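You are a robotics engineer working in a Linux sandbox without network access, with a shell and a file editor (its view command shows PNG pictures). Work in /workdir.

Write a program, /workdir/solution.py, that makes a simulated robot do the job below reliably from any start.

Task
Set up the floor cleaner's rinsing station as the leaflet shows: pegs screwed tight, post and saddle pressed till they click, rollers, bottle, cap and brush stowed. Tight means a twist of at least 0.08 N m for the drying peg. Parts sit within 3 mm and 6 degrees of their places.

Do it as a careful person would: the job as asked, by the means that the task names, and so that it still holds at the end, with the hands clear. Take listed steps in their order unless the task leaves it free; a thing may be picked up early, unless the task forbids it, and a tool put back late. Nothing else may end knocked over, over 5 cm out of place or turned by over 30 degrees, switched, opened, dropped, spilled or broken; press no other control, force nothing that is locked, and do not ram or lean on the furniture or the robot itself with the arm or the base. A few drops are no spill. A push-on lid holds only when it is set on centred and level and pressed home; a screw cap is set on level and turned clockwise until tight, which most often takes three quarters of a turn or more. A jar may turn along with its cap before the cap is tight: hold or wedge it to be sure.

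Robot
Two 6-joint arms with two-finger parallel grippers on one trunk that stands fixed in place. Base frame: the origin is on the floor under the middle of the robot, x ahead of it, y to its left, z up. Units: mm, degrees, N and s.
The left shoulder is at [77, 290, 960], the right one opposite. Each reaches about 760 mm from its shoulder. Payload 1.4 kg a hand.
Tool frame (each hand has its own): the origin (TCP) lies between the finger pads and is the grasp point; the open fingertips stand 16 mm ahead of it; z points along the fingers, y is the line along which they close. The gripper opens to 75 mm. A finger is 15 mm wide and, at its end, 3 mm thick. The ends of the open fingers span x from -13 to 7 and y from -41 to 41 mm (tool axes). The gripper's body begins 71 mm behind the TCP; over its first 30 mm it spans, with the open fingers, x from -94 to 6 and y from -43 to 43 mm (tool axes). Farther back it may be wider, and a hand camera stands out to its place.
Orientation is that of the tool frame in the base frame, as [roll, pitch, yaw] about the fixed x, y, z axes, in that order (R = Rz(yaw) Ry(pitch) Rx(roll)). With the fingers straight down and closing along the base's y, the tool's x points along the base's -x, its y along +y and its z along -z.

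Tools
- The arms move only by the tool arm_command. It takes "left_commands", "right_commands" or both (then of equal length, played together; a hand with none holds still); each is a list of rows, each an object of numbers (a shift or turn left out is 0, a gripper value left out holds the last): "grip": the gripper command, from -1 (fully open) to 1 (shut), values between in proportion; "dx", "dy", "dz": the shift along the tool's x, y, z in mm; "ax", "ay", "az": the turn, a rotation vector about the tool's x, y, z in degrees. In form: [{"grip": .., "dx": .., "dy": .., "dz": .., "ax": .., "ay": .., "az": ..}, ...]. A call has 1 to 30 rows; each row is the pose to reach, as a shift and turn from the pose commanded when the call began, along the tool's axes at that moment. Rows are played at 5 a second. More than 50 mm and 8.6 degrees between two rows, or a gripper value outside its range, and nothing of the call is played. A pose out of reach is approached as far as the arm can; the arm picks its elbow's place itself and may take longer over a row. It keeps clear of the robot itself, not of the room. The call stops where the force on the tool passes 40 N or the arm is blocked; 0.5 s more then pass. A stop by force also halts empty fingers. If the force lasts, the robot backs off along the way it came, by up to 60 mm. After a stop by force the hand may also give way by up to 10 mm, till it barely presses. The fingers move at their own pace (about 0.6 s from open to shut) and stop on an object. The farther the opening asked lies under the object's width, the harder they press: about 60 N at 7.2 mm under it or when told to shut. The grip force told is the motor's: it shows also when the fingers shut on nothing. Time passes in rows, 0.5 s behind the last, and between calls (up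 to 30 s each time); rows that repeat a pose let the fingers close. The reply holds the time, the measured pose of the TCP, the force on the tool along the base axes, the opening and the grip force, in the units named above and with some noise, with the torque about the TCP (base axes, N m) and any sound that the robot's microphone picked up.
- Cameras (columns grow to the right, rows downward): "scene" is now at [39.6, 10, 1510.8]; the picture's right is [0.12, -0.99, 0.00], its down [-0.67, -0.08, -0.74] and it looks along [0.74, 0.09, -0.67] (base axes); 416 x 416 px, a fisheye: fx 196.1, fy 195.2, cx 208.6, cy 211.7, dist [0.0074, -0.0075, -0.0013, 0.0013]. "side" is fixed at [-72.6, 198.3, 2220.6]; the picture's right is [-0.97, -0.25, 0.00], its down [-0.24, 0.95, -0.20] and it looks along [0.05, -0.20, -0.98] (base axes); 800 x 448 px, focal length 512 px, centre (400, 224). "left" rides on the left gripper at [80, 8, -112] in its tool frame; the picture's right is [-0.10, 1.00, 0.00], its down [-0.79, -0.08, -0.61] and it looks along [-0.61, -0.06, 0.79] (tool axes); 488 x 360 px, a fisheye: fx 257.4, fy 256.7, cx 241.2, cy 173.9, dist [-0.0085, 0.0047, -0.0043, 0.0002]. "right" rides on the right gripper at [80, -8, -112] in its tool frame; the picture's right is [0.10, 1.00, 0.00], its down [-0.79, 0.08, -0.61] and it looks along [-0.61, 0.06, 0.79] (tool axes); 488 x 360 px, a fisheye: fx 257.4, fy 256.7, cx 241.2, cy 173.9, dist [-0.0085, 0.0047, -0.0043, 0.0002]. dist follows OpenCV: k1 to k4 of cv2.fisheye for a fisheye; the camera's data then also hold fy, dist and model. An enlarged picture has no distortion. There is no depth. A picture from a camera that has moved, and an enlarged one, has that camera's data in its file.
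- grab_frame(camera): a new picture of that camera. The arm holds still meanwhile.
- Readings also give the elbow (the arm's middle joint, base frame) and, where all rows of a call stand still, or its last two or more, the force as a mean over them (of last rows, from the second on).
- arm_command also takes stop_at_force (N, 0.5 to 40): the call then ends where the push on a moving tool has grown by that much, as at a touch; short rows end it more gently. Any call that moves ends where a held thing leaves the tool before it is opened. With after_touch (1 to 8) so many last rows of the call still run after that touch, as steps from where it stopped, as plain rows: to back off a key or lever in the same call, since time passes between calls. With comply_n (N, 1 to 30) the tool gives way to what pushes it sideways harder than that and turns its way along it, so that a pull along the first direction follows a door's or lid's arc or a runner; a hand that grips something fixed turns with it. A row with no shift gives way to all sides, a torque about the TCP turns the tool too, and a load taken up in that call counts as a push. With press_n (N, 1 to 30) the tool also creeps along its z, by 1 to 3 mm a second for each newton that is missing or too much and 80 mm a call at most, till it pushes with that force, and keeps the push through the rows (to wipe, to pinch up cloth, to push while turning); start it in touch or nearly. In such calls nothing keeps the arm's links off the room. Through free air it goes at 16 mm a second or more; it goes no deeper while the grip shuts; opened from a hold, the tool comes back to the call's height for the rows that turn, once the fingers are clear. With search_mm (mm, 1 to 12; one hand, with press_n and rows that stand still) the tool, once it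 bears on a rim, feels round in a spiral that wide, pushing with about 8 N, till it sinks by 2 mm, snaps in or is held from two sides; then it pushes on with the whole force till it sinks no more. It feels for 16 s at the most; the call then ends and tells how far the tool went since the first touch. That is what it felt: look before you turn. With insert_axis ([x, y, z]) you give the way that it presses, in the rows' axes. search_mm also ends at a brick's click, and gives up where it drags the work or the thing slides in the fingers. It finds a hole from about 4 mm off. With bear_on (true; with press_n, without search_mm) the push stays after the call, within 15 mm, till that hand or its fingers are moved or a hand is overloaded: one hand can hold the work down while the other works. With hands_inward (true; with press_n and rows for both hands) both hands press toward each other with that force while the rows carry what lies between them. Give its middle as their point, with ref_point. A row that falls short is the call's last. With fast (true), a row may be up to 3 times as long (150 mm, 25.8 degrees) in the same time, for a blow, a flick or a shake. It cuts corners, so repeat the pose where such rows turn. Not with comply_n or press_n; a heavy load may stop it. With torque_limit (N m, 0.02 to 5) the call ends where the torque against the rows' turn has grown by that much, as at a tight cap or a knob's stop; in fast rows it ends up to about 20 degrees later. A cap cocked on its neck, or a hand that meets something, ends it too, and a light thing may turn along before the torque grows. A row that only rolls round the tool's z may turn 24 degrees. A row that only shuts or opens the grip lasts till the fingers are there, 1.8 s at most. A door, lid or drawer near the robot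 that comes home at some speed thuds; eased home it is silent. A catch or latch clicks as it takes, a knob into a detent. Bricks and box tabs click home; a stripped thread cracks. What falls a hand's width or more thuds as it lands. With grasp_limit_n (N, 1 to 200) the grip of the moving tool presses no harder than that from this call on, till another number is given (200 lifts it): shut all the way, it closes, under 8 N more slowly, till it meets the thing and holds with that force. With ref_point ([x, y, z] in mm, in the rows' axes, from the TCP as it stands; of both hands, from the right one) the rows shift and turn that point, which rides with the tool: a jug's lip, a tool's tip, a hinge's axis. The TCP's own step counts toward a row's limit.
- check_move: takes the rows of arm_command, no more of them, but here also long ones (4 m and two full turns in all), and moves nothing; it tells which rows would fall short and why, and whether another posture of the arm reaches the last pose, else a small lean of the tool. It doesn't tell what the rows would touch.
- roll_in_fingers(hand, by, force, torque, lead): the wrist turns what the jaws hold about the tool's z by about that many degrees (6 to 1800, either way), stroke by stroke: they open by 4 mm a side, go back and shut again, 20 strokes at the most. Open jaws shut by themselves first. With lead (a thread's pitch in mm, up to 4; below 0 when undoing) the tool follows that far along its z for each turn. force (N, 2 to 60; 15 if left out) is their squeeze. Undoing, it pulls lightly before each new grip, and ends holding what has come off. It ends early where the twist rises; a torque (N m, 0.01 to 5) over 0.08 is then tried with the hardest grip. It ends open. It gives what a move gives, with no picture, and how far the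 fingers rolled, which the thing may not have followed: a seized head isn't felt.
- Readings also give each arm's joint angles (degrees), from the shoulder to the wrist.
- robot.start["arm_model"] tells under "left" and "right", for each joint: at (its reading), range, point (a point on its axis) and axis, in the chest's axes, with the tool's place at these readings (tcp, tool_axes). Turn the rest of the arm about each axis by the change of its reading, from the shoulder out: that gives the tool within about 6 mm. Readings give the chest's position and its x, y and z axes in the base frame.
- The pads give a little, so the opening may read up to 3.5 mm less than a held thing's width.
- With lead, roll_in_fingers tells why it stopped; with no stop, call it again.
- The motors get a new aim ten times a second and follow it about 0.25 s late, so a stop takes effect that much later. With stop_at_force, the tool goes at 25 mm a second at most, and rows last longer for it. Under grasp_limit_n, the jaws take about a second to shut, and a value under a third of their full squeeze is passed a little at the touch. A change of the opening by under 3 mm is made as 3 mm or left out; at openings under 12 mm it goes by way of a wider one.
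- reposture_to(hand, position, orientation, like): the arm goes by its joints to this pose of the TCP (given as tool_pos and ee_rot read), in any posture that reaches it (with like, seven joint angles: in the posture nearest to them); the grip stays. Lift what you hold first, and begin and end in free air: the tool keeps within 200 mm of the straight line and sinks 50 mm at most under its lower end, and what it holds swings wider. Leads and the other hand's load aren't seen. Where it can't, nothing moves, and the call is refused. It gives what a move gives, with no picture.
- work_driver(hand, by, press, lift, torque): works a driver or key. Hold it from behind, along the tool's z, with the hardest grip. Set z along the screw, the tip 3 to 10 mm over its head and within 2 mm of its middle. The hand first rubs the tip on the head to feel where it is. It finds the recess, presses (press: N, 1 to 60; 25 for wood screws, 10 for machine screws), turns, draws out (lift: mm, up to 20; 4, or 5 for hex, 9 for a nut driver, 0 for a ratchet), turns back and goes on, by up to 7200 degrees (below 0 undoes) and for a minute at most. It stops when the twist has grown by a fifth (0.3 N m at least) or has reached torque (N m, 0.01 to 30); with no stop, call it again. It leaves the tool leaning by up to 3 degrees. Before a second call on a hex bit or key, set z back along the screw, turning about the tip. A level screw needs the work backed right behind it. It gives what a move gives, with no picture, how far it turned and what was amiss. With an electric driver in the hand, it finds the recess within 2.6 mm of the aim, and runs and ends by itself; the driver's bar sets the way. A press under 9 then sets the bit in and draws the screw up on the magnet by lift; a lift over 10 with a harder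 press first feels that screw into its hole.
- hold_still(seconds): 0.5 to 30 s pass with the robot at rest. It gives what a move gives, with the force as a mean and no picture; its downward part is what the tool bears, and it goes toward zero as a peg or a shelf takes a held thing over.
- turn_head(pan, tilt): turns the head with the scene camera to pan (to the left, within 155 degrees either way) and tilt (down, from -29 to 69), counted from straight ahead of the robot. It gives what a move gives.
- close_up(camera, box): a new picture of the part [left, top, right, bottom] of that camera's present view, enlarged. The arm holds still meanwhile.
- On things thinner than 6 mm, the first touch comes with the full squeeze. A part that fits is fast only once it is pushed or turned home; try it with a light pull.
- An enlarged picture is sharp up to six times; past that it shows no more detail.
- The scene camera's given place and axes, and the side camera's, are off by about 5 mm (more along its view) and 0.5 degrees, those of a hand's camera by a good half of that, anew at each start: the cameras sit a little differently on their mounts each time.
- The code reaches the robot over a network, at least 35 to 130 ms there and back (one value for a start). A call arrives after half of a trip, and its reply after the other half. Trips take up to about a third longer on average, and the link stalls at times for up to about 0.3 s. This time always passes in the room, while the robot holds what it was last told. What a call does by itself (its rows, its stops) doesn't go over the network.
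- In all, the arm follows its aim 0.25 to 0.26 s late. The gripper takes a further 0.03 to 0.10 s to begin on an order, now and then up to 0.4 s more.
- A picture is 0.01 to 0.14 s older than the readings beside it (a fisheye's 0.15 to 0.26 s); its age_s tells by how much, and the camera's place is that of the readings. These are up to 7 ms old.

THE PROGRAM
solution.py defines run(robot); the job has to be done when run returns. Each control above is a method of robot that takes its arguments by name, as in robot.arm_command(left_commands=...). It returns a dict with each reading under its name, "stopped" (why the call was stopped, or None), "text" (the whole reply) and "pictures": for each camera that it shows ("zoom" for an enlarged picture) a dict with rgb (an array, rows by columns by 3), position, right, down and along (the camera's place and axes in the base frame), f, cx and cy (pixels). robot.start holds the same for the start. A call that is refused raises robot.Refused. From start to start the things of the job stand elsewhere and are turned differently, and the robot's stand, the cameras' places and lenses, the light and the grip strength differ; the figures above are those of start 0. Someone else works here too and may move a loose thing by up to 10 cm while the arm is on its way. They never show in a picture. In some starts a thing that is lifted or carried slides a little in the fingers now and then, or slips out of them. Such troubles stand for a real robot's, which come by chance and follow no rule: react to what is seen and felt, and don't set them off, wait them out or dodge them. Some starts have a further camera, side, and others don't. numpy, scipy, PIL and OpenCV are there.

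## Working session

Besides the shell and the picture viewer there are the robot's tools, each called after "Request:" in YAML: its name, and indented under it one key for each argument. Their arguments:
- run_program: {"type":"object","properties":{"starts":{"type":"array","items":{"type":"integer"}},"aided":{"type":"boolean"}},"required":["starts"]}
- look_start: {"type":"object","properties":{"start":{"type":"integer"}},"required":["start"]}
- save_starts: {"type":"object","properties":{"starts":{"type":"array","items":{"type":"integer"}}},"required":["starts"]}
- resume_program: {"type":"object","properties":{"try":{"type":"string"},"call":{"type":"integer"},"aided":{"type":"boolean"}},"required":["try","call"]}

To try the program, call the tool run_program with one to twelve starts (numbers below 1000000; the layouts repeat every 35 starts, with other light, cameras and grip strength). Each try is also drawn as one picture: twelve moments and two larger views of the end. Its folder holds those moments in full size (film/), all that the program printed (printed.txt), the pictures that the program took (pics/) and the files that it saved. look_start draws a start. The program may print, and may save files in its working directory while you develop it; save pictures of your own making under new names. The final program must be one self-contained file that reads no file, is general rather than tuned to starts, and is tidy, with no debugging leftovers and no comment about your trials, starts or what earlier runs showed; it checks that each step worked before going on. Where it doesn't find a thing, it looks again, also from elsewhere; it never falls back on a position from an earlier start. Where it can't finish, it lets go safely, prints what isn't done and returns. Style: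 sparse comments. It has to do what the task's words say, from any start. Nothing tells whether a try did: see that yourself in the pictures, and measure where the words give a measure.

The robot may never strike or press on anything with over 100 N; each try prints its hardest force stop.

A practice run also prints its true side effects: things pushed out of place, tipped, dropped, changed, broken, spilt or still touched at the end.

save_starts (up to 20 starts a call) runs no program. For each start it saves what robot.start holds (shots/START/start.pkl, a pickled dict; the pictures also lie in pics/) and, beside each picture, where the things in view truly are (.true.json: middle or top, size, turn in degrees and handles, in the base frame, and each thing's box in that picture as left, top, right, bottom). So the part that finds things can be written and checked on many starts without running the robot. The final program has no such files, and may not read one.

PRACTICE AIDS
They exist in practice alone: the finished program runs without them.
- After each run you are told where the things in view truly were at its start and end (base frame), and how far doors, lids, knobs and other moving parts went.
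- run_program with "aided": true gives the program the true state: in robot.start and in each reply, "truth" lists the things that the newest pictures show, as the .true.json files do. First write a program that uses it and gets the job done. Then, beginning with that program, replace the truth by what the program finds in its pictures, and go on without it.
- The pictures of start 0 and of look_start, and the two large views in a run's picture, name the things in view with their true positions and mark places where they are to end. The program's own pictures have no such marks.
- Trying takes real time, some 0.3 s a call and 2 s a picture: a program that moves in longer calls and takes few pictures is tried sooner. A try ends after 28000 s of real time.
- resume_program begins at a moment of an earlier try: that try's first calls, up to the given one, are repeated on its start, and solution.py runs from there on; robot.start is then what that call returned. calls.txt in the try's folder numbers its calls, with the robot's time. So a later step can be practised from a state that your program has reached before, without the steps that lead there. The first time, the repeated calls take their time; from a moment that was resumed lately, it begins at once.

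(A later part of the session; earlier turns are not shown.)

```bash
cd /workdir; head -42 runs/007_start0/printed.txt | cut -c1-330
```

```text
every row is in reach
step err [ 1.4 -0.9  1.8 -0.4 -0.2  0.2] dq [ 0.1 -0.3 -0.1 -0.1 -0.1  0.1] p [351.4, -0.9, 778.8] F [-1.72, 2.08, 0.77] [-0.01, 0.0, -0.01]
step err [ 1.9 -0.9  3.3 -0.4 -0.3  0.2] dq [ 0.2 -0.4 -0.3  0.1  0.   0. ] p [351.9, -0.9, 777.3] F [0.02, -0.54, 1.05] [0.0, -0.01, 0.02]
step err [ 2.2 -1.3  4.5 -0.5 -0.4  0.2] dq [ 0.1 -0.5 -0.2  0.1  0.   0.1] p [352.2, -1.3, 775.5] F [0.12, 0.21, 2.29] [-0.02, -0.02, 0.0]
step err [ 2.1 -1.6  7.3 -0.5 -0.4  0.2] dq [ 0.1 -0.8 -0.4  0.6  0.   0.1] p [352.1, -1.6, 775.3] F [1.41, -1.37, 2.88] [-0.01, -0.02, 0.01]
step err [ 2.1 -1.7 10.1 -0.5 -0.4  0.2] dq [ 0.1 -1.  -0.5  1.   0.   0.1] p [352.1, -1.7, 775.1] F [-0.83, 0.82, 4.32] [-0.03, -0.03, -0.01]
step err [ 2.1 -1.7 13.  -0.5 -0.4  0.2] dq [ 0.1 -1.4 -0.6  1.4  0.   0.1] p [352.1, -1.7, 775.0] F [-1.22, 1.15, 4.86] [-0.03, -0.04, 0.01]
step err [ 2.  -1.6 15.7 -0.5 -0.4  0.2] dq [ 0.1 -1.7 -0.8  1.9  0.   0.1] p [352.0, -1.6, 774.7] F [-0.87, 0.48, 6.69] [-0.04, -0.09, -0.01]
step err [ 1.9 -1.8 18.5 -0.5 -0.4  0.2] dq [ 0.1 -2.  -0.9  2.2  0.   0.1] p [351.9, -1.8, 774.5] F [-0.52, 0.68, 7.85] [-0.02, -0.06, 0.02]
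step err [ 2.1 -1.5 21.3 -0.5 -0.4  0.2] dq [ 0.1 -2.4 -1.   2.6  0.   0.1] p [352.1, -1.5, 774.3] F [-0.92, 1.02, 8.83] [-0.03, -0.04, 0.03]
step err [ 2.  -1.5 24.  -0.5 -0.4  0.2] dq [ 0.1 -2.6 -1.1  3.1  0.   0.1] p [352.0, -1.5, 774.0] F [-2.08, 2.07, 9.9] [-0.06, -0.06, 0.01]
step err [ 1.9 -1.7 26.7 -0.5 -0.4  0.2] dq [ 0.1 -2.9 -1.2  3.5  0.   0.1] p [351.9, -1.7, 773.7] F [-1.93, 2.35, 10.84] [-0.08, -0.08, 0.04]
step err [ 1.8 -1.8 29.6 -0.5 -0.4  0.1] dq [-0.  -3.3 -1.2  3.9  0.   0.1] p [351.8, -1.8, 773.6] F [-0.74, 1.39, 12.5] [-0.04, -0.06, 0.04]
step err [ 1.7 -1.8 32.6 -0.4 -0.4  0.2] dq [ 0.1 -3.6 -1.3  4.4  0.   0.1] p [351.7, -1.8, 773.6] F [-1.73, 1.27, 12.96] [-0.04, -0.09, -0.01]
step err [ 1.7 -1.8 35.5 -0.4 -0.4  0.2] dq [ 0.1 -3.9 -1.5  4.8  0.   0.1] p [351.7, -1.8, 773.5] F [-3.2, 2.86, 13.99] [-0.07, -0.06, 0.01]
step err [ 1.7 -1.8 38.3 -0.4 -0.4  0.2] dq [ 0.1 -4.3 -1.5  5.2  0.   0.1] p [351.7, -1.8, 773.3] F [-2.39, 2.92, 15.4] [-0.1, -0.11, -0.02]
step err [ 1.7 -1.8 41.1 -0.4 -0.4  0.2] dq [-0.  -4.6 -1.5  5.6  0.   0.1] p [351.7, -1.8, 773.1] F [-3.57, 3.41, 16.06] [-0.05, -0.07, -0.02]
hold err [ 1.7 -1.8 41.1 -0.4 -0.4  0.2] dq [-0.  -4.6 -1.5  5.6  0.   0.1] p [351.7, -1.8, 773.1] F [-3.32, 3.33, 15.67] [-0.09, -0.06, -0.01]
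back err [-0.9  1.  -3.4  0.3  0.3  0.1] dq [ 0.1  0.4  0.1 -0.2  0.   0. ] p [349.1, 1.0, 776.6] F [1.0, -1.3, -0.8] [0.0, 0.0, 0.01]
press_n err [-0.5  0.8 -7.1  0.1  0.1  0.2] dq [ 0.1  0.7  0.4 -0.9  0.   0.1] p [349.5, 0.8, 772.9] F [-0.08, 0.3, 10.84] [-0.06, -0.09, 0.03]
{'stopped': None, 'time_s': 36.7, 'head pan, tilt': [6.6, 42.1], 'pictures': {}} .1
right_joint angles: [-61.7, -22.4, 0.0, 117.4, 50.5, 94.7, 6.5]
right_elbow: [22.0, -229.1, 1204.1]
left joints allow a turn about the tool's z of: [120.0, -120.0]
chest position: [-0.4, 0.0, 960.0]
chest axes: [[1.0, 0.0, 0.0002], [0.0, 1.0, 0.0], [-0.0002, 0.0, 1.0]]
head pan, tilt: [6.6, 42.1]
up30 err [ -0.4   0.5 -35.    0.1   0.1   0.1] dq [ 0.1  3.2  2.6 -5.7  0.   0.1] p [349.6, 0.5, 775.0] F [1.6, -2.0, 4.6] [0.02, 0.03, -0.01]
STOP arm_command stopped in row 3 (left hand): the force on the tool changed by as much as was asked; the commanded pose now lies on the row's line, as far along as the tool got
stopat err [-1.2  1.5 41.7  0.4  0.4 -0. ] dq [ 0.1 -4.5 -1.6  6.7  0.  -0.1] p [348.4, 2.0, 776.7] F [-0.9, 0.2, 0.8] [0.05, 0.02, 0.01]
away err [ 1.8  0.3 -7.  -0.1 -0.1 -0. ] dq [ 0.2  0.3  1.1 -1.5  0.  -0.2] p [351.8, 0.3, 873.0] F [3.0, -2.9, -0.7] [0.05, 0.02, 0.03]
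step err [ 3.4 -4.5  2.6 -0.6 -0.6 -0.4] dq [-0.2  0.2 -0.9 -0.3 -0.4 -0.1] p [583.4, 75.5, 761.6] F [-0.25, -0.04, 0.9] [0.0, 0.03, -0.01]
step err [ 4.4 -4.9  3.7 -0.7 -0.9 -0.4] dq [-0.2  0.  -0.7 -0.4 -0.4 -0.1] p [584.4, 75.1, 759.7] F [0.52, 0.0, 1.66] [0.0, 0.03, 0.01]
step err [ 4.2 -4.8  5.8 -0.7 -0.8 -0.5] dq [-0.2 -0.1 -0.8 -0.1 -0.4 -0.1] p [584.2, 75.2, 758.8] F [-0.64, 0.14, 2.48] [0.03, 0.04, -0.01]
step err [ 4.2 -4.9  8.6 -0.7 -0.8 -0.5] dq [-0.2 -0.5 -0.8  0.2 -0.4 -0.1] p [584.2, 75.1, 758.6] F [-1.81, 0.57, 3.53] [-0.01, 0.03, -0.01]
step err [ 4.1 -4.9 11.4 -0.7 -0.8 -0.5] dq [-0.2 -0.8 -0.9  0.6 -0.4 -0.1] p [584.1, 75.1, 758.4] F [-2.34, 0.8, 4.46] [-0.05, 0.06, -0.02]
step err [ 4.  -5.3 14.3 -0.7 -0.8 -0.5] dq [-0.2 -1.2 -0.9  1.  -0.3 -0.1] p [584.0, 74.7, 758.3] F [-0.8, -0.32, 5.2] [-0.04, 0.04, -0.01]
step err [ 4.1 -4.9 17.  -0.6 -0.9 -0.4] dq [-0.2 -1.5 -0.8  1.3 -0.2 -0.1] p [584.1, 75.1, 758.0] F [-4.05, 1.19, 7.44] [-0.03, 0.07, 0.0]
step err [ 4.2 -4.8 19.4 -0.6 -0.9 -0.4] dq [-0.2 -1.8 -0.8  1.7 -0.2 -0.1] p [584.2, 75.2, 757.4] F [-6.64, 2.9, 7.96] [-0.04, 0.04, -0.01]
step err [ 4.2 -4.8 22.2 -0.6 -0.9 -0.4] dq [-0.2 -2.2 -0.8  1.9 -0.2 -0.1] p [584.2, 75.2, 757.2] F [-6.56, 2.63, 8.61] [-0.07, 0.06, -0.04]
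step err [ 4.2 -4.7 25.  -0.6 -0.9 -0.4] dq [-0.2 -2.5 -0.8  2.3 -0.2 -0.1] p [584.2, 75.3, 757.0] F [-7.21, 2.99, 9.82] [-0.05, 0.05, 0.01]
step err [ 4.2 -4.9 27.9 -0.6 -0.9 -0.4] dq [-0.2 -2.9 -0.9  2.7 -0.2 -0.1] p [584.2, 75.1, 756.9] F [-7.79, 2.55, 11.52] [-0.08, 0.05, 0.03]
```

```bash
cd /workdir; ls; ls src exp tools runs; cat src/a_geom.py src/b_shape.py
```

```text
exp
pics
runs
shots
solution.py
src
start0
tools
v
exp:
base.py
e1.py
e2.py
e3.py
e4.py
e5.py

runs:
001_start0
003_start0
004_start0
004_start12
004_start3
004_start5
005_start0
006_start0
007_start0

src:
a_geom.py
b_shape.py
c_parts.py
d_vision.py

tools:
fitdev.py
fitpar.py
kin.pkl
kin1.py
kin2.py
lay.py
logs.py
mont.py
par.json
rect.py
shapes_dev.py
import itertools
import math

import cv2
import numpy as np
from scipy import ndimage
from scipy.spatial.transform import Rotation

X, Y, Z = np.eye(3)


# ---------------------------------------------------------------- geometry

def unit(v):
    v = np.asarray(v, float)
    return v / np.maximum(np.linalg.norm(v, axis=-1, keepdims=True), 1e-12)


def norm(v):
    return float(np.linalg.norm(v))


def rot(degrees):
    return cv2.Rodrigues(np.radians(np.asarray(degrees, float)))[0]


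def rotvec(R):
    return Rotation.from_matrix(R[:3, :3]).as_rotvec(degrees=True)


def pose(p=(0, 0, 0), R=None):
    T = np.eye(4)
    T[:3, 3] = p
    if R is not None:
        T[:3, :3] = R[:3, :3]
    return T


def shift(x=0.0, y=0.0, z=0.0):
    return pose((x, y, z))


def turn(degrees):
    return pose(R=rot(degrees))


def inv(T):
    return pose(-T[:3, :3].T @ T[:3, 3], T[:3, :3].T)


def apply(T, points):
    return np.asarray(points, float) @ T[:3, :3].T + T[:3, 3]


def heading(v):
    return math.degrees(math.atan2(v[1], v[0]))


def angle_between(a, b):
    return math.degrees(math.acos(np.clip(unit(a) @ unit(b), -1, 1)))


def nudged(T, step, pivot=None):
    """T shifted by step[:3] and turned by step[3:] (base axes) about a pivot."""
    pivot = T[:3, 3] if pivot is None else pivot
    R = rot(step[3:])
    return pose(pivot + R @ (T[:3, 3] - pivot) + step[:3], R @ T[:3, :3])


def gap(A, B, at=(0, 0, 0)):
    """The step from pose A to pose B, taken at a point of the moving frame."""
    return np.r_[apply(B, at) - apply(A, at), rotvec(B[:3, :3] @ A[:3, :3].T)]


# ---------------------------------------------------------------- arm kinematics

ARM_BASE = {'left': np.array([60.0, 300.0, 960.0]), 'right': np.array([60.0, -300.0, 960.0])}
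SIDE = {'left': 1, 'right': -1}
SHOULDER, UPPER_ARM, WRIST_LINK = 20.0, 264.0, 74.0
FOREARM, FOREARM_BEND = math.hypot(245, 60), math.degrees(math.atan2(60, 245))
WRIST_IN_TOOL = np.array([-44.0, 0.0, -166.3])
DOWN = np.diag([-1.0, 1.0, -1.0])
JOINT_MIN = np.array([-140.0, -88, 2, -88, -88, -118])
JOINT_MAX = np.array([140.0, 118, 175, 88, 88, 118])


def joints_from_reading(hand, q):
    s = SIDE[hand]
    return np.array([-s * q[0], q[1], q[3], q[4], s * (q[5] - 90), s * q[6]])


def joints_to_reading(hand, q):
    s = SIDE[hand]
    return [float(v) for v in (-s * q[0], q[1], 0, q[2], q[3], 90 + s * q[4], s * q[5])]


def arm_frames(hand, q):
    """Frames behind each of the six joints, then the tool's."""
    steps = (((0, 0, 0), Z * q[0]), ((SHOULDER, 0, 0), Y * q[1]), ((0, 0, UPPER_ARM), Y * (q[2] - 90)),
             ((245, 0, 60), Y * (q[3] - 90)), ((0, 0, -WRIST_LINK), X * q[4]), ((0, 0, 0), Z * q[5]))
    frames = [pose(ARM_BASE[hand])]
    for offset, spin in steps:
        frames.append(frames[-1] @ pose(offset, rot(spin)))
    return frames[1:] + [frames[-1] @ pose(R=DOWN) @ pose(-WRIST_IN_TOOL)]


def forward(hand, q):
    return arm_frames(hand, q)[-1]


def inverse(hand, T):
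    """Elbow-up joint angles of a tool pose, and the degrees left to the nearest limit."""
    w = apply(T, WRIST_IN_TOOL) - ARM_BASE[hand]
    yaw = math.atan2(w[1], w[0])
    c, s = math.cos(yaw), math.sin(yaw)
    M = np.array([[c, s, 0], [-s, c, 0], [0, 0, 1]]) @ T[:3, :3] @ DOWN
    pitch = math.atan2(M[0, 2], M[2, 2])
    r = math.hypot(w[0], w[1]) - SHOULDER + WRIST_LINK * math.sin(pitch)
    h = w[2] + WRIST_LINK * math.cos(pitch)
    stretch = (r * r + h * h - UPPER_ARM ** 2 - FOREARM ** 2) / (2 * UPPER_ARM * FOREARM)
    bend = math.acos(min(1.0, max(-1.0, stretch)))
    lift = math.atan2(r, h) - math.atan2(FOREARM * math.sin(bend), UPPER_ARM + FOREARM * math.cos(bend))
    q = np.degrees([yaw, lift, bend, 0, -math.asin(min(1.0, max(-1.0, M[1, 2]))), math.atan2(M[1, 0], M[1, 1])])
    q[2] += FOREARM_BEND
    q[3] = math.degrees(pitch) + 180 - q[1] - q[2]
    elbow_room = (math.degrees(bend) - 14) / 2 - 100 * max(0.0, stretch - 1)
    return q, min(float(np.minimum(q - JOINT_MIN, JOINT_MAX - q).min()), elbow_room)


def tool_pose(p, azimuth, lean=0.0):
    """Fingers down with the camera behind them as seen along the azimuth, then leant to point that way."""
    return pose(p, rot(Z * azimuth) @ rot(Y * -lean) @ DOWN)


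# ---------------------------------------------------------------- shapes

def loft(sections, tint=None, steps=3):
    """Vertex rings through rounded rectangles (x0, x1, y0, y1, corner radius, z), closed at both ends."""
    angles = np.radians([90 * k + 90 * i / steps for k in range(4) for i in range(steps + 1)])
    rings = []
    for x0, x1, y0, y1, r, z in sections:
        corners = [(x1 - r, y1 - r), (x0 + r, y1 - r), (x0 + r, y0 + r), (x1 - r, y0 + r)]
        xy = np.repeat(corners, steps + 1, axis=0) + r * np.c_[np.cos(angles), np.sin(angles)]
        rings.append(np.c_[xy, np.full(len(xy), z)])
    first, last = (np.tile(ring.mean(0), (len(ring), 1)) for ring in (rings[0], rings[-1]))
    return np.array([first] + rings + [last]), tint


def lathe(profile, tint=None, x=0, y=0, steps=8):
    return loft([(x - r, x + r, y - r, y + r, r, z) for r, z in profile], tint, steps)


def block(width, depth, radius, profile, tint=None, x=0, y=0):
    """A rounded rectangle swept along a profile of (inset, z)."""
    a, b = width / 2, depth / 2
    return loft([(x - a + i, x + a - i, y - b + i, y + b - i, max(radius - i, 0.01), z) for i, z in profile], tint)


def box(x0, x1, y0, y1, z0, z1):
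    return loft([(x0, x1, y0, y1, 0.01, z) for z in (z0, z1)], steps=1)


def moved(T, solid):
    return apply(T, solid[0]), solid[1]


class Shape:
    """A mesh of flat quadrangles, with the edges that a camera can see."""

    def __init__(self, *solids):
        quads, normals, tints, edges, flanks, creases = [], [], [], [], [], []
        for V, tint in solids:
            W = np.roll(V, -1, axis=1)
            Q = np.stack([V[:-1], W[:-1], W[1:], V[1:]], axis=2)
            N = np.cross(Q[:, :, 2] - Q[:, :, 0], Q[:, :, 3] - Q[:, :, 1])
            real = np.linalg.norm(N, axis=2).max(0) > 1e-6
            Q, N = Q[:, real], unit(N[:, real])
            quads.append(Q.reshape(-1, 4, 3))
            normals.append(N.reshape(-1, 3))
            tints += [tint] * len(quads[-1])
            for ends, a, b, sharp in ((Q[1:, :, :2], N[:-1], N[1:], True),
                                      (Q[:, :, ::3], N, np.roll(N, 1, axis=1), False)):
                edges.append(ends.reshape(-1, 2, 3))
                flanks.append(np.stack([a, b], axis=2).reshape(-1, 2, 3))
                creases.append(((a * b).sum(2) < 0.88).ravel() & sharp)
        self.quads, self.normals, self.tints = np.vstack(quads), np.vstack(normals), np.array(tints)
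        self.edges, self.flanks, self.creases = np.vstack(edges), np.vstack(flanks), np.hstack(creases)
        self.centres = self.quads.mean(1)
        self.radii = np.linalg.norm(self.quads - self.centres[:, None], axis=2).max(1)
        self.low, self.high = self.quads.min((0, 1)), self.quads.max((0, 1))
        self.middle, self.size = (self.low + self.high) / 2, norm(self.high - self.low)
        self.corners = np.array(list(itertools.product(*zip(self.low, self.high))))

    def hides(self, eye, points):
        """Which points the shape hides from the eye, all given in the shape's frame."""
        hidden = np.zeros(len(points), bool)
        length = np.linalg.norm(points - eye, axis=1)
        rays = (points - eye) / length[:, None]
        slabs = (np.array([self.low, self.high]) - eye)[:, None] / np.where(rays == 0, 1e-9, rays)
        enter, leave = slabs.min(0).max(1), slabs.max(0).min(1)
        near = np.flatnonzero((enter <= leave) & (enter < length) & (leave > 0))
        if not len(near):
            return hidden
        height = ((self.centres - eye) * self.normals).sum(1)
        front = np.flatnonzero(height < -1e-6)
        towards = self.centres[front] - eye
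        cone = (towards ** 2).sum(1) - self.radii[front] ** 2
        i, j = np.nonzero(rays[near] @ towards.T > np.where(cone > 0, np.sqrt(np.abs(cone)), -np.inf))
        i, j = near[i], front[j]
        depth = height[j] / np.minimum((rays[i] * self.normals[j]).sum(1), -1e-9)
        before = depth < length[i] - 0.7
        i, j = i[before], j[before]
        spokes = self.quads[j] - (eye + rays[i] * depth[before, None])[:, None]
        inside = (np.cross(spokes, np.roll(spokes, -1, axis=1)) * self.normals[j, None]).sum(2) > -1e-9
        hidden[i[inside.all(1)]] = True
        return hidden

    def outline(self, eye, spacing):
        """Evenly spread places on the contours and creases, as edge numbers and fractions."""
        sight = eye - self.edges[:, 0]
        facing = (self.flanks * sight[:, None]).sum(2) > 0
        drawn = np.flatnonzero((facing[:, 0] != facing[:, 1]) | (facing[:, 0] & self.creases))
        along = self.edges[drawn, 1] - self.edges[drawn, 0]
        length = np.linalg.norm(np.cross(along, unit(sight[drawn])), axis=1)
        total = np.cumsum(length)
        marks = np.arange(spacing / 2, total[-1], spacing)
        k = np.searchsorted(total, marks)
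        return drawn[k], 1 - (total[k] - marks) / length[k]

    def on_edges(self, index, fraction):
        along = self.edges[index, 1] - self.edges[index, 0]
        return self.edges[index, 0] + along * fraction[:, None], unit(along)
```

```bash
cd /workdir; cat src/c_parts.py src/d_vision.py; cat exp/base.py
```

```text
FOOT = Shape(
    block(264, 216, 15.4, [(0, 4.4), (0, 15), (3, 18)], 'dark'),
    *[lathe([(16, 18), (16, 31.9), (8, 32), (6.4, 30.4), (6.4, 18.1)], 'pale', x, 64) for x in (-92, 92)],
    block(47, 37, 5, [(0, 18), (0, 41.7), (1.1, 41.8), (3.2, 39.7), (3.2, 18.1)], 'dark', 0, 68),
    lathe([(26.9, 18), (26.9, 35.9), (25.6, 36), (23.8, 34.2), (23.8, 18.1)], 'dark', -46, 2),
    lathe([(11.8, 18), (11.8, 50), (10.1, 50), (7.9, 47.8), (7.9, 18.1)], 'dark', 46, 2),
    block(246.8, 65, 4.8, [(0, 18), (0, 27.7), (2.7, 25), (2.7, 18.1)], 'dark', 0, -68))
TROUGH = Shape(block(240, 58, 5, [(1.5, 0), (0, 1.5), (0, 42), (2.8, 39.6), (2.8, 4)], 'dark'))
PLATE = Shape(block(232, 50, 3.2, [(1, 0), (0, 1), (0, 5.8)], 'teal'),
              block(30, 14, 3.5, [(0, 5.8), (0, 49.6), (2.4, 52)], 'teal'))
POST = Shape(block(40, 30, 4.5, [(1.8, 0), (0, 1.8), (0, 111.5)], 'dark'),
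             block(28, 20, 3.3, [(0, 111.5), (0, 124), (2, 126)], 'dark'),
             *[box(-8, 8, -15.05, 15.05, z - 1.15, z + 1.15) for z in (71, 79, 87)])
SADDLE = Shape(block(39.2, 31.2, 7, [(5.7, 14.5), (5.7, 2.3), (3.4, 0), (0, 0), (0, 15)], 'teal'),
               block(56, 31, 4, [(2, 15), (0, 17), (0, 24.7)], 'teal'),
               *[block(10, 31, 3.3, [(0, 24.7), (0, 43), (3, 46)], 'teal', x) for x in (-23, 23)])
PEG = Shape(lathe([(4.5, 0), (6, 1.5), (6, 12), (9, 12), (9, 88.4), (5.5, 92)], 'pale'))
ROLLER = Shape(lathe([(10, 5), (10, 2.5), (12.5, 0), (25.2, 0), (26, 5)], 'teal'),
               lathe([(26, 5), (28.1, 6.5), (28.1, 132.5), (26, 134), (10, 134), (10, 60)], 'pale'),
               lathe([(26, 60), (26, 134), (25.2, 139), (12.5, 139), (10, 136.5), (10, 61)], 'teal'))
BOTTLE = Shape(lathe([(20, 0), (23, 3), (23, 84.2), (13, 99.6)], 'blue'),
               lathe([(13, 99.6), (13, 117.5), (11.5, 119)], 'dark'))
CAP = Shape(lathe([(14, 19), (14, 2), (16, 0), (17.5, 0), (17.5, 20.5), (16, 22)], 'orange'))
BRUSH = Shape(lathe([(5, 0), (7, 2), (7, 93.3)], 'yellow'), lathe([(11.7, 93.3), (11.7, 134)], 'pale'))


# ---------------------------------------------------------------- fitting shapes to pictures

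class Frame:
    """A pose to estimate. Its spread (mm, degrees) counts along the parent's axes, about a point of its own."""

    def __init__(self, local, spread=None, parent=None, pivot=(0, 0, 0)):
        self.prior = self.local = local
        self.parent, self.pivot = parent, pivot
        self.covariance = spread if np.ndim(spread) != 1 else np.diag(np.square(spread))

    @property
    def world(self):
        return self.parent.world @ self.local if self.parent else self.local

    def chain(self):
        return ([self] if self.covariance is not None else []) + (self.parent.chain() if self.parent else [])

    def motion(self, points):
        """How world points that ride on this frame move with its six values."""
        axes = self.parent.world[:3, :3] if self.parent else np.eye(3)
        arm = points - apply(self.world, self.pivot)
        swing = np.cross(axes.T, arm[:, None]).transpose(0, 2, 1) * (math.pi / 180)
        return np.concatenate([np.broadcast_to(axes, swing.shape), swing], axis=2)


def camera_pose(picture):
    axes = np.array([picture['right'], picture['down'], picture['along']], float).T
    return pose(picture['position'], Rotation.from_matrix(axes).as_matrix())


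def sample(image, uv):
    uv = np.asarray(uv, np.float32)
    return cv2.remap(image, uv[..., 0], uv[..., 1], cv2.INTER_LINEAR, borderMode=cv2.BORDER_REPLICATE)


class View:
    """An undistorted picture and the frame of its camera."""
    DIRECTIONS = 8

    def __init__(self, picture, frame):
        self.rgb, self.f, self.frame = np.ascontiguousarray(picture['rgb']), float(picture['f']), frame
        self.centre = np.array([picture['cx'], picture['cy']], float) - 0.5
        self.extent = np.array(self.rgb.shape[1::-1])
        self.tone = cv2.GaussianBlur(np.sqrt(self.rgb.astype(np.float32) + 12) * 16, (0, 0), 0.9)
        gx, gy = (cv2.Sobel(self.tone, cv2.CV_32F, *order, scale=1 / 8) for order in ((1, 0), (0, 1)))
        mean = np.full((1, 3), 1 / 3, np.float32)
        xx, yy, xy = (cv2.GaussianBlur(cv2.transform(v, mean), (3, 3), 0) for v in (gx * gx, gy * gy, gx * gy))
        self.slope = np.dstack([xx - yy, 2 * xy])
        self.grain = max(0.25, float(np.percentile(np.sqrt(xx + yy)[::4, ::4], 35)))
        self.maps = {}

    def project(self, points):
        p = apply(inv(self.frame.world), points)
        return p[..., :2] / np.maximum(p[..., 2:], 1e-3) * self.f + self.centre

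    def contains(self, uv, border=4):
        return ((uv > border) & (uv < self.extent - 1 - border)).all(-1)

    def edge_map(self, cell):
        """Nearness to an edge, for each direction of edge, on a grid of so many pixels."""
        if cell not in self.maps:
            power, twice = cv2.cartToPolar(self.slope[..., 0], self.slope[..., 1])
            size = np.sqrt(power)
            crest = size / (cv2.dilate(size, np.ones((3, 3))) + 1e-6)
            strength = crest ** 2 * np.maximum(size - self.grain, 0) / (size + 2 * self.grain)
            layers = []
            for k in range(self.DIRECTIONS):
                off = np.abs(twice * (self.DIRECTIONS / (2 * math.pi)) - k)
                layer = strength * np.clip(1.5 - np.minimum(off, self.DIRECTIONS - off) * 1.2, 0, 1)
                layer = cv2.dilate(layer, np.ones((cell + 1, cell + 1)))[::cell, ::cell]
                layers.append(cv2.GaussianBlur(layer, (0, 0), 0.8))
            layers = np.array(layers)
            self.maps[cell] = np.pad(layers - 0.8 * layers.mean(0), ((0, 0), (1, 1), (1, 1)))
        return self.maps[cell]

    def edge_score(self, uv, across, cell):
        """Mean nearness to edges of like direction, for many placings of an outline."""
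        layers = self.edge_map(cell)
        k = np.rint(np.arctan2(across[..., 1], across[..., 0]) * self.DIRECTIONS / math.pi).astype(int)
        u = np.clip(uv[..., 0] / cell + 1.5, 0, layers.shape[2] - 1).astype(int)
        v = np.clip(uv[..., 1] / cell + 1.5, 0, layers.shape[1] - 1).astype(int)
        return layers[k % self.DIRECTIONS, v, u].mean(-1)

    def edges_near(self, uv, across, reach):
        """Offsets and strengths of the edges that cross short lines through the given pixels."""
        t = np.arange(-reach - 2, reach + 3)
        line = uv[:, None] + t[:, None] * across[:, None]
        side = across[:, None, ::-1] * (1, -1)
        profile = sum(sample(self.tone, line + s * side) for s in (-2, 0, 2)) / 3
        g = np.sqrt(((profile[:, 2:] - profile[:, :-2]) ** 2).mean(2)) / 2
        a, b, c = g[:, :-2], g[:, 1:-1], g[:, 2:]
        slope = unit(sample(self.slope, line[:, 2:-2]))
        twice = np.c_[across[:, 0] ** 2 - across[:, 1] ** 2, 2 * across[:, 0] * across[:, 1]]
        peak = (b > a) & (b >= c) & ((slope * twice[:, None]).sum(2) > 0.6)
        offset = t[2:-2] + np.clip((a - c) / np.minimum(2 * (a - 2 * b + c), -1e-6), -0.5, 0.5)
        return offset, peak * np.maximum(b - 1.2 * self.grain, 0) / (b + 3 * self.grain)


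class Body:
    def __init__(self, shape, frame):
        self.shape, self.frame = shape, frame


def unhidden(eye, points, bodies):
    seen = np.ones(len(points), bool)
    for body in bodies:
        back = inv(body.frame.world)
        seen[seen] = ~body.shape.hides(apply(back, eye), apply(back, points[seen]))
    return seen


class Trace:
    """The visible edges of one body in one view."""

    def __init__(self, view, body, blockers):
        self.view, self.body, self.blockers = view, body, [body] + [b for b in blockers if b is not body]
        self.support = 0.0
        self.draw()

    def draw(self):
        T, eye, shape = self.body.frame.world, self.view.frame.world[:3, 3], self.body.shape
        index, fraction = shape.outline(apply(inv(T), eye), 2.5 * norm(apply(T, shape.middle) - eye) / self.view.f)
        points, tangents = shape.on_edges(index, fraction)
        k = np.flatnonzero(self.view.contains(self.view.project(apply(T, points))))
        k = k[::1 + len(k) // 1600]
        k = k[unhidden(eye, apply(T, points[k]), self.blockers)]
        self.points, self.tangents = points[k], tangents[k]
        self.places = index[k], fraction[k]  # DEV

    def pixels(self):
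        return self.view.project(apply(self.body.frame.world, self.points))

    def directions(self):
        ahead = self.view.project(apply(self.body.frame.world, self.points + 0.1 * self.tangents))
        return unit(ahead - self.pixels())[:, ::-1] * (1, -1)

    def jacobian(self, frames):
        C, points = self.view.frame.world, apply(self.body.frame.world, self.points)
        p = apply(inv(C), points)
        lens = (C[:3, :2].T - (p[:, :2] / p[:, 2:])[:, :, None] * C[:3, 2]) * (self.view.f / p[:, 2, None, None])
        J = np.zeros((len(points), 2, 6 * len(frames)))
        carriers, holders = self.body.frame.chain(), self.view.frame.chain()
        for k, frame in enumerate(frames):
            sign = (frame in carriers) - (frame in holders)
            if sign:
                J[:, :, 6 * k:6 * k + 6] = sign * lens @ frame.motion(points)
        self.scale = self.view.f / p[:, 2]
        return J

    def seek(self, frames, reach):
        self.start, self.across = self.pixels(), self.directions()
        self.offsets, self.strengths = self.view.edges_near(self.start, self.across, reach)
        self.rates = (self.jacobian(frames) * self.across[:, :, None]).sum(1)

    def pull(self, blur):
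        """Distance to the likely edge at each point, and its weight."""
        tolerance = np.hypot(0.6, 0.2 * self.scale)
        d = self.offsets - ((self.pixels() - self.start) * self.across).sum(1)[:, None]
        w = self.strengths * np.exp(-0.5 * (d / (blur * tolerance[:, None])) ** 2)
        total = w.sum(1)
        self.support = float((w.max(1) / (w.max(1) + 0.15)).mean())
        points_per_error = max(4.0, len(d) / 40)
        return (w * d).sum(1) / (total + 1e-9), total / (total + 0.2) / tolerance ** 2 / points_per_error


class Fit:
    """Moves frames until the outlines of bodies lie on the edges in the views."""

    def __init__(self, frames):
        self.frames, self.traces = list(frames), []
        self.stiffness = np.zeros((6 * len(self.frames),) * 2)
        for k, frame in enumerate(self.frames):
            self.stiffness[6 * k:6 * k + 6, 6 * k:6 * k + 6] = np.linalg.inv(frame.covariance)
        self.covariance = np.linalg.inv(self.stiffness)
        self.random = np.random.default_rng(0)

    def strain(self):
        return np.concatenate([gap(f.prior, f.local, f.pivot) for f in self.frames])

    def step(self, values):
        for frame, v in zip(self.frames, values.reshape(-1, 6)):
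            frame.local = nudged(frame.local, v, apply(frame.local, frame.pivot))

    def spread(self, frame):
        k = 6 * self.frames.index(frame)
        return self.covariance[k:k + 6, k:k + 6]

    def search(self, trace):
        """Annealed random search over all that is still uncertain."""
        few = slice(None, None, max(1, len(trace.points) // 170))
        uv, across = trace.pixels()[few].astype(np.float32), trace.directions()[few]
        root = np.linalg.cholesky((self.covariance + self.covariance.T) / 2)
        U, S, V = np.linalg.svd(trace.jacobian(self.frames)[few].reshape(-1, len(root)) @ root, full_matrices=False)
        modes, sizes = (U[:, :6] * S[:6]).T.astype(np.float32), S[:6] / math.sqrt(len(uv))
        if sizes[0] < 1.0:
            return
        tries = self.random.normal(size=(int(np.clip(150 * sizes[0], 500, 4000)), 6)) * 1.2
        cells = [c for c in (16, 8, 8, 4, 4) if c < sizes[0] * 0.8] + [2, 2, 2]
        for cell in cells:
            tries[-1] = 0
            score = trace.view.edge_score(uv + (tries.astype(np.float32) @ modes).reshape(len(tries), -1, 2), across, cell)
            best = tries[np.argsort(0.003 * (tries ** 2).sum(1) - score)[:40]]
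            jitter = self.random.normal(size=(800, 6)) * np.minimum(0.5, 0.5 * cell / (sizes + 1e-9))
            tries = np.vstack([best, np.tile(best, (20, 1)) + jitter])
        self.step(root @ V[:6].T @ best[0])
        if norm(best[0] * sizes) > 4:
            trace.draw()

    def settle(self, blurs):
        for trace in self.traces:
            trace.seek(self.frames, 7)
        for blur in blurs:
            H, g = self.stiffness.copy(), -self.stiffness @ self.strain()
            for trace in self.traces:
                distance, weight = trace.pull(blur)
                H += trace.rates.T @ (trace.rates * weight[:, None])
                g += trace.rates.T @ (distance * weight)
            self.covariance = np.linalg.inv(H)
            self.step(1.3 * self.covariance @ g)

    def add(self, view, body, blockers=(), least=0.25):
        """Takes in one body in one view, unless too little of its outline is found there."""
        trace = Trace(view, body, blockers)
        before = [f.local for f in self.frames], self.covariance
        if len(trace.points) >= 25:
            self.search(trace)
        if len(trace.points) >= 25:
            self.traces.append(trace)
            self.settle((2.5, 2, 1.5, 1.2, 1, 1, 1))
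            if trace.support >= least:
                return trace
            self.traces.pop()
        for frame, local in zip(self.frames, before[0]):
            frame.local = local
        self.covariance = before[1]
        return None

import pickle,time
def T_of(r,h): return pose(r[h+'_tool_pos'],Rotation.from_euler('xyz',r[h+'_ee_rot'],degrees=True).as_matrix())
def row(d,**k): return dict(zip(('dx','dy','dz','ax','ay','az'),map(float,d)),**k)
def camT(p): return pose(p['position'],Rotation.from_matrix(np.array([p['right'],p['down'],p['along']]).T).as_matrix())
class Ex:
    def __init__(s,robot):
        np.set_printoptions(precision=1,suppress=True,linewidth=200)
        s.robot=robot;s.LOG=[('start',{},robot.start)];s.r=robot.start
        s.cmd={h:T_of(robot.start,h) for h in SIDE}
        s.lens=dict(robot.start['pictures'])
        s.mount={h:inv(s.cmd[h])@camT(s.lens[h]) for h in SIDE}
    def call(s,n,tag=None,**k):
        r=getattr(s.robot,n)(**k);s.LOG.append((n,dict(k,tag=tag),r))
        if 'left_tool_pos' in r:s.r=r
        if r.get('stopped'):print('STOP',n,r['stopped'])
        return r
    def play(s,h,P,**k):
        while P:
            c,P=P[:30],P[30:]
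            r=s.call('arm_command',**{h+'_commands':[row(np.r_[(inv(s.cmd[h])@t)[:3,3],rotvec(inv(s.cmd[h])@t)]) for t in c]},**k)
            s.cmd[h]=c[-1]
        return r
    def go(s,h,T,hold=1):
        q0=inverse(h,s.cmd[h])[0];q1,m=inverse(h,T)
        if m<1: print('unreach');return None
        n=int(max(np.abs(q1-q0).sum()/8,norm(T[:3,3]-s.cmd[h][:3,3])/35))+1
        return s.play(h,[forward(h,q0+(q1-q0)*(i+1)/n) for i in range(n)]+[T]*hold)
    def grip(s,h,g,**k): return s.call('arm_command',**{h+'_commands':[{'grip':g}]*2},**k)
    def zoom(s,cam,pts,tag=None,pad=0.):
        L=s.lens[cam];T=T_of(s.r,cam)@s.mount[cam] if cam in SIDE else camT(L)
        p=apply(inv(T),pts);p=np.clip(p[:,:2]/np.maximum(p[:,2:],1),-1,1);c=(p.max(0)+p.min(0))/2;w=max((p.max(0)-p.min(0)).max()/2+pad,.05)
        g=c+w*np.array([[a,b] for a in(-1,0,1) for b in(-1,0,1)])
        r=np.linalg.norm(g,axis=1,keepdims=True)+1e-9
        if 'dist' in L:g=g*np.arctan(r)/r
        u=(g*L['f']+[L['cx'],L['cy']]).reshape(3,3,2);H,W=L['rgb'].shape[:2]
        box=[max(0,u[0,:,0].max()),max(0,u[:,0,1].max()),min(W,u[2,:,0].min()),min(H,u[:,2,1].min())]
        try: return s.call('close_up',tag=tag,camera=cam,box=[int(round(v)) for v in box])
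        except s.robot.Refused as e: print('refused',e,box)
    def save(s): pickle.dump(s.LOG,open('log.pkl','wb'))
def corners(t):
    R=rot(Z*t['yaw'])@rot(X*t['tilt'])
    return np.array(list(itertools.product((-.5,.5),repeat=3)))*t['size']@R.T+t['centre']
```

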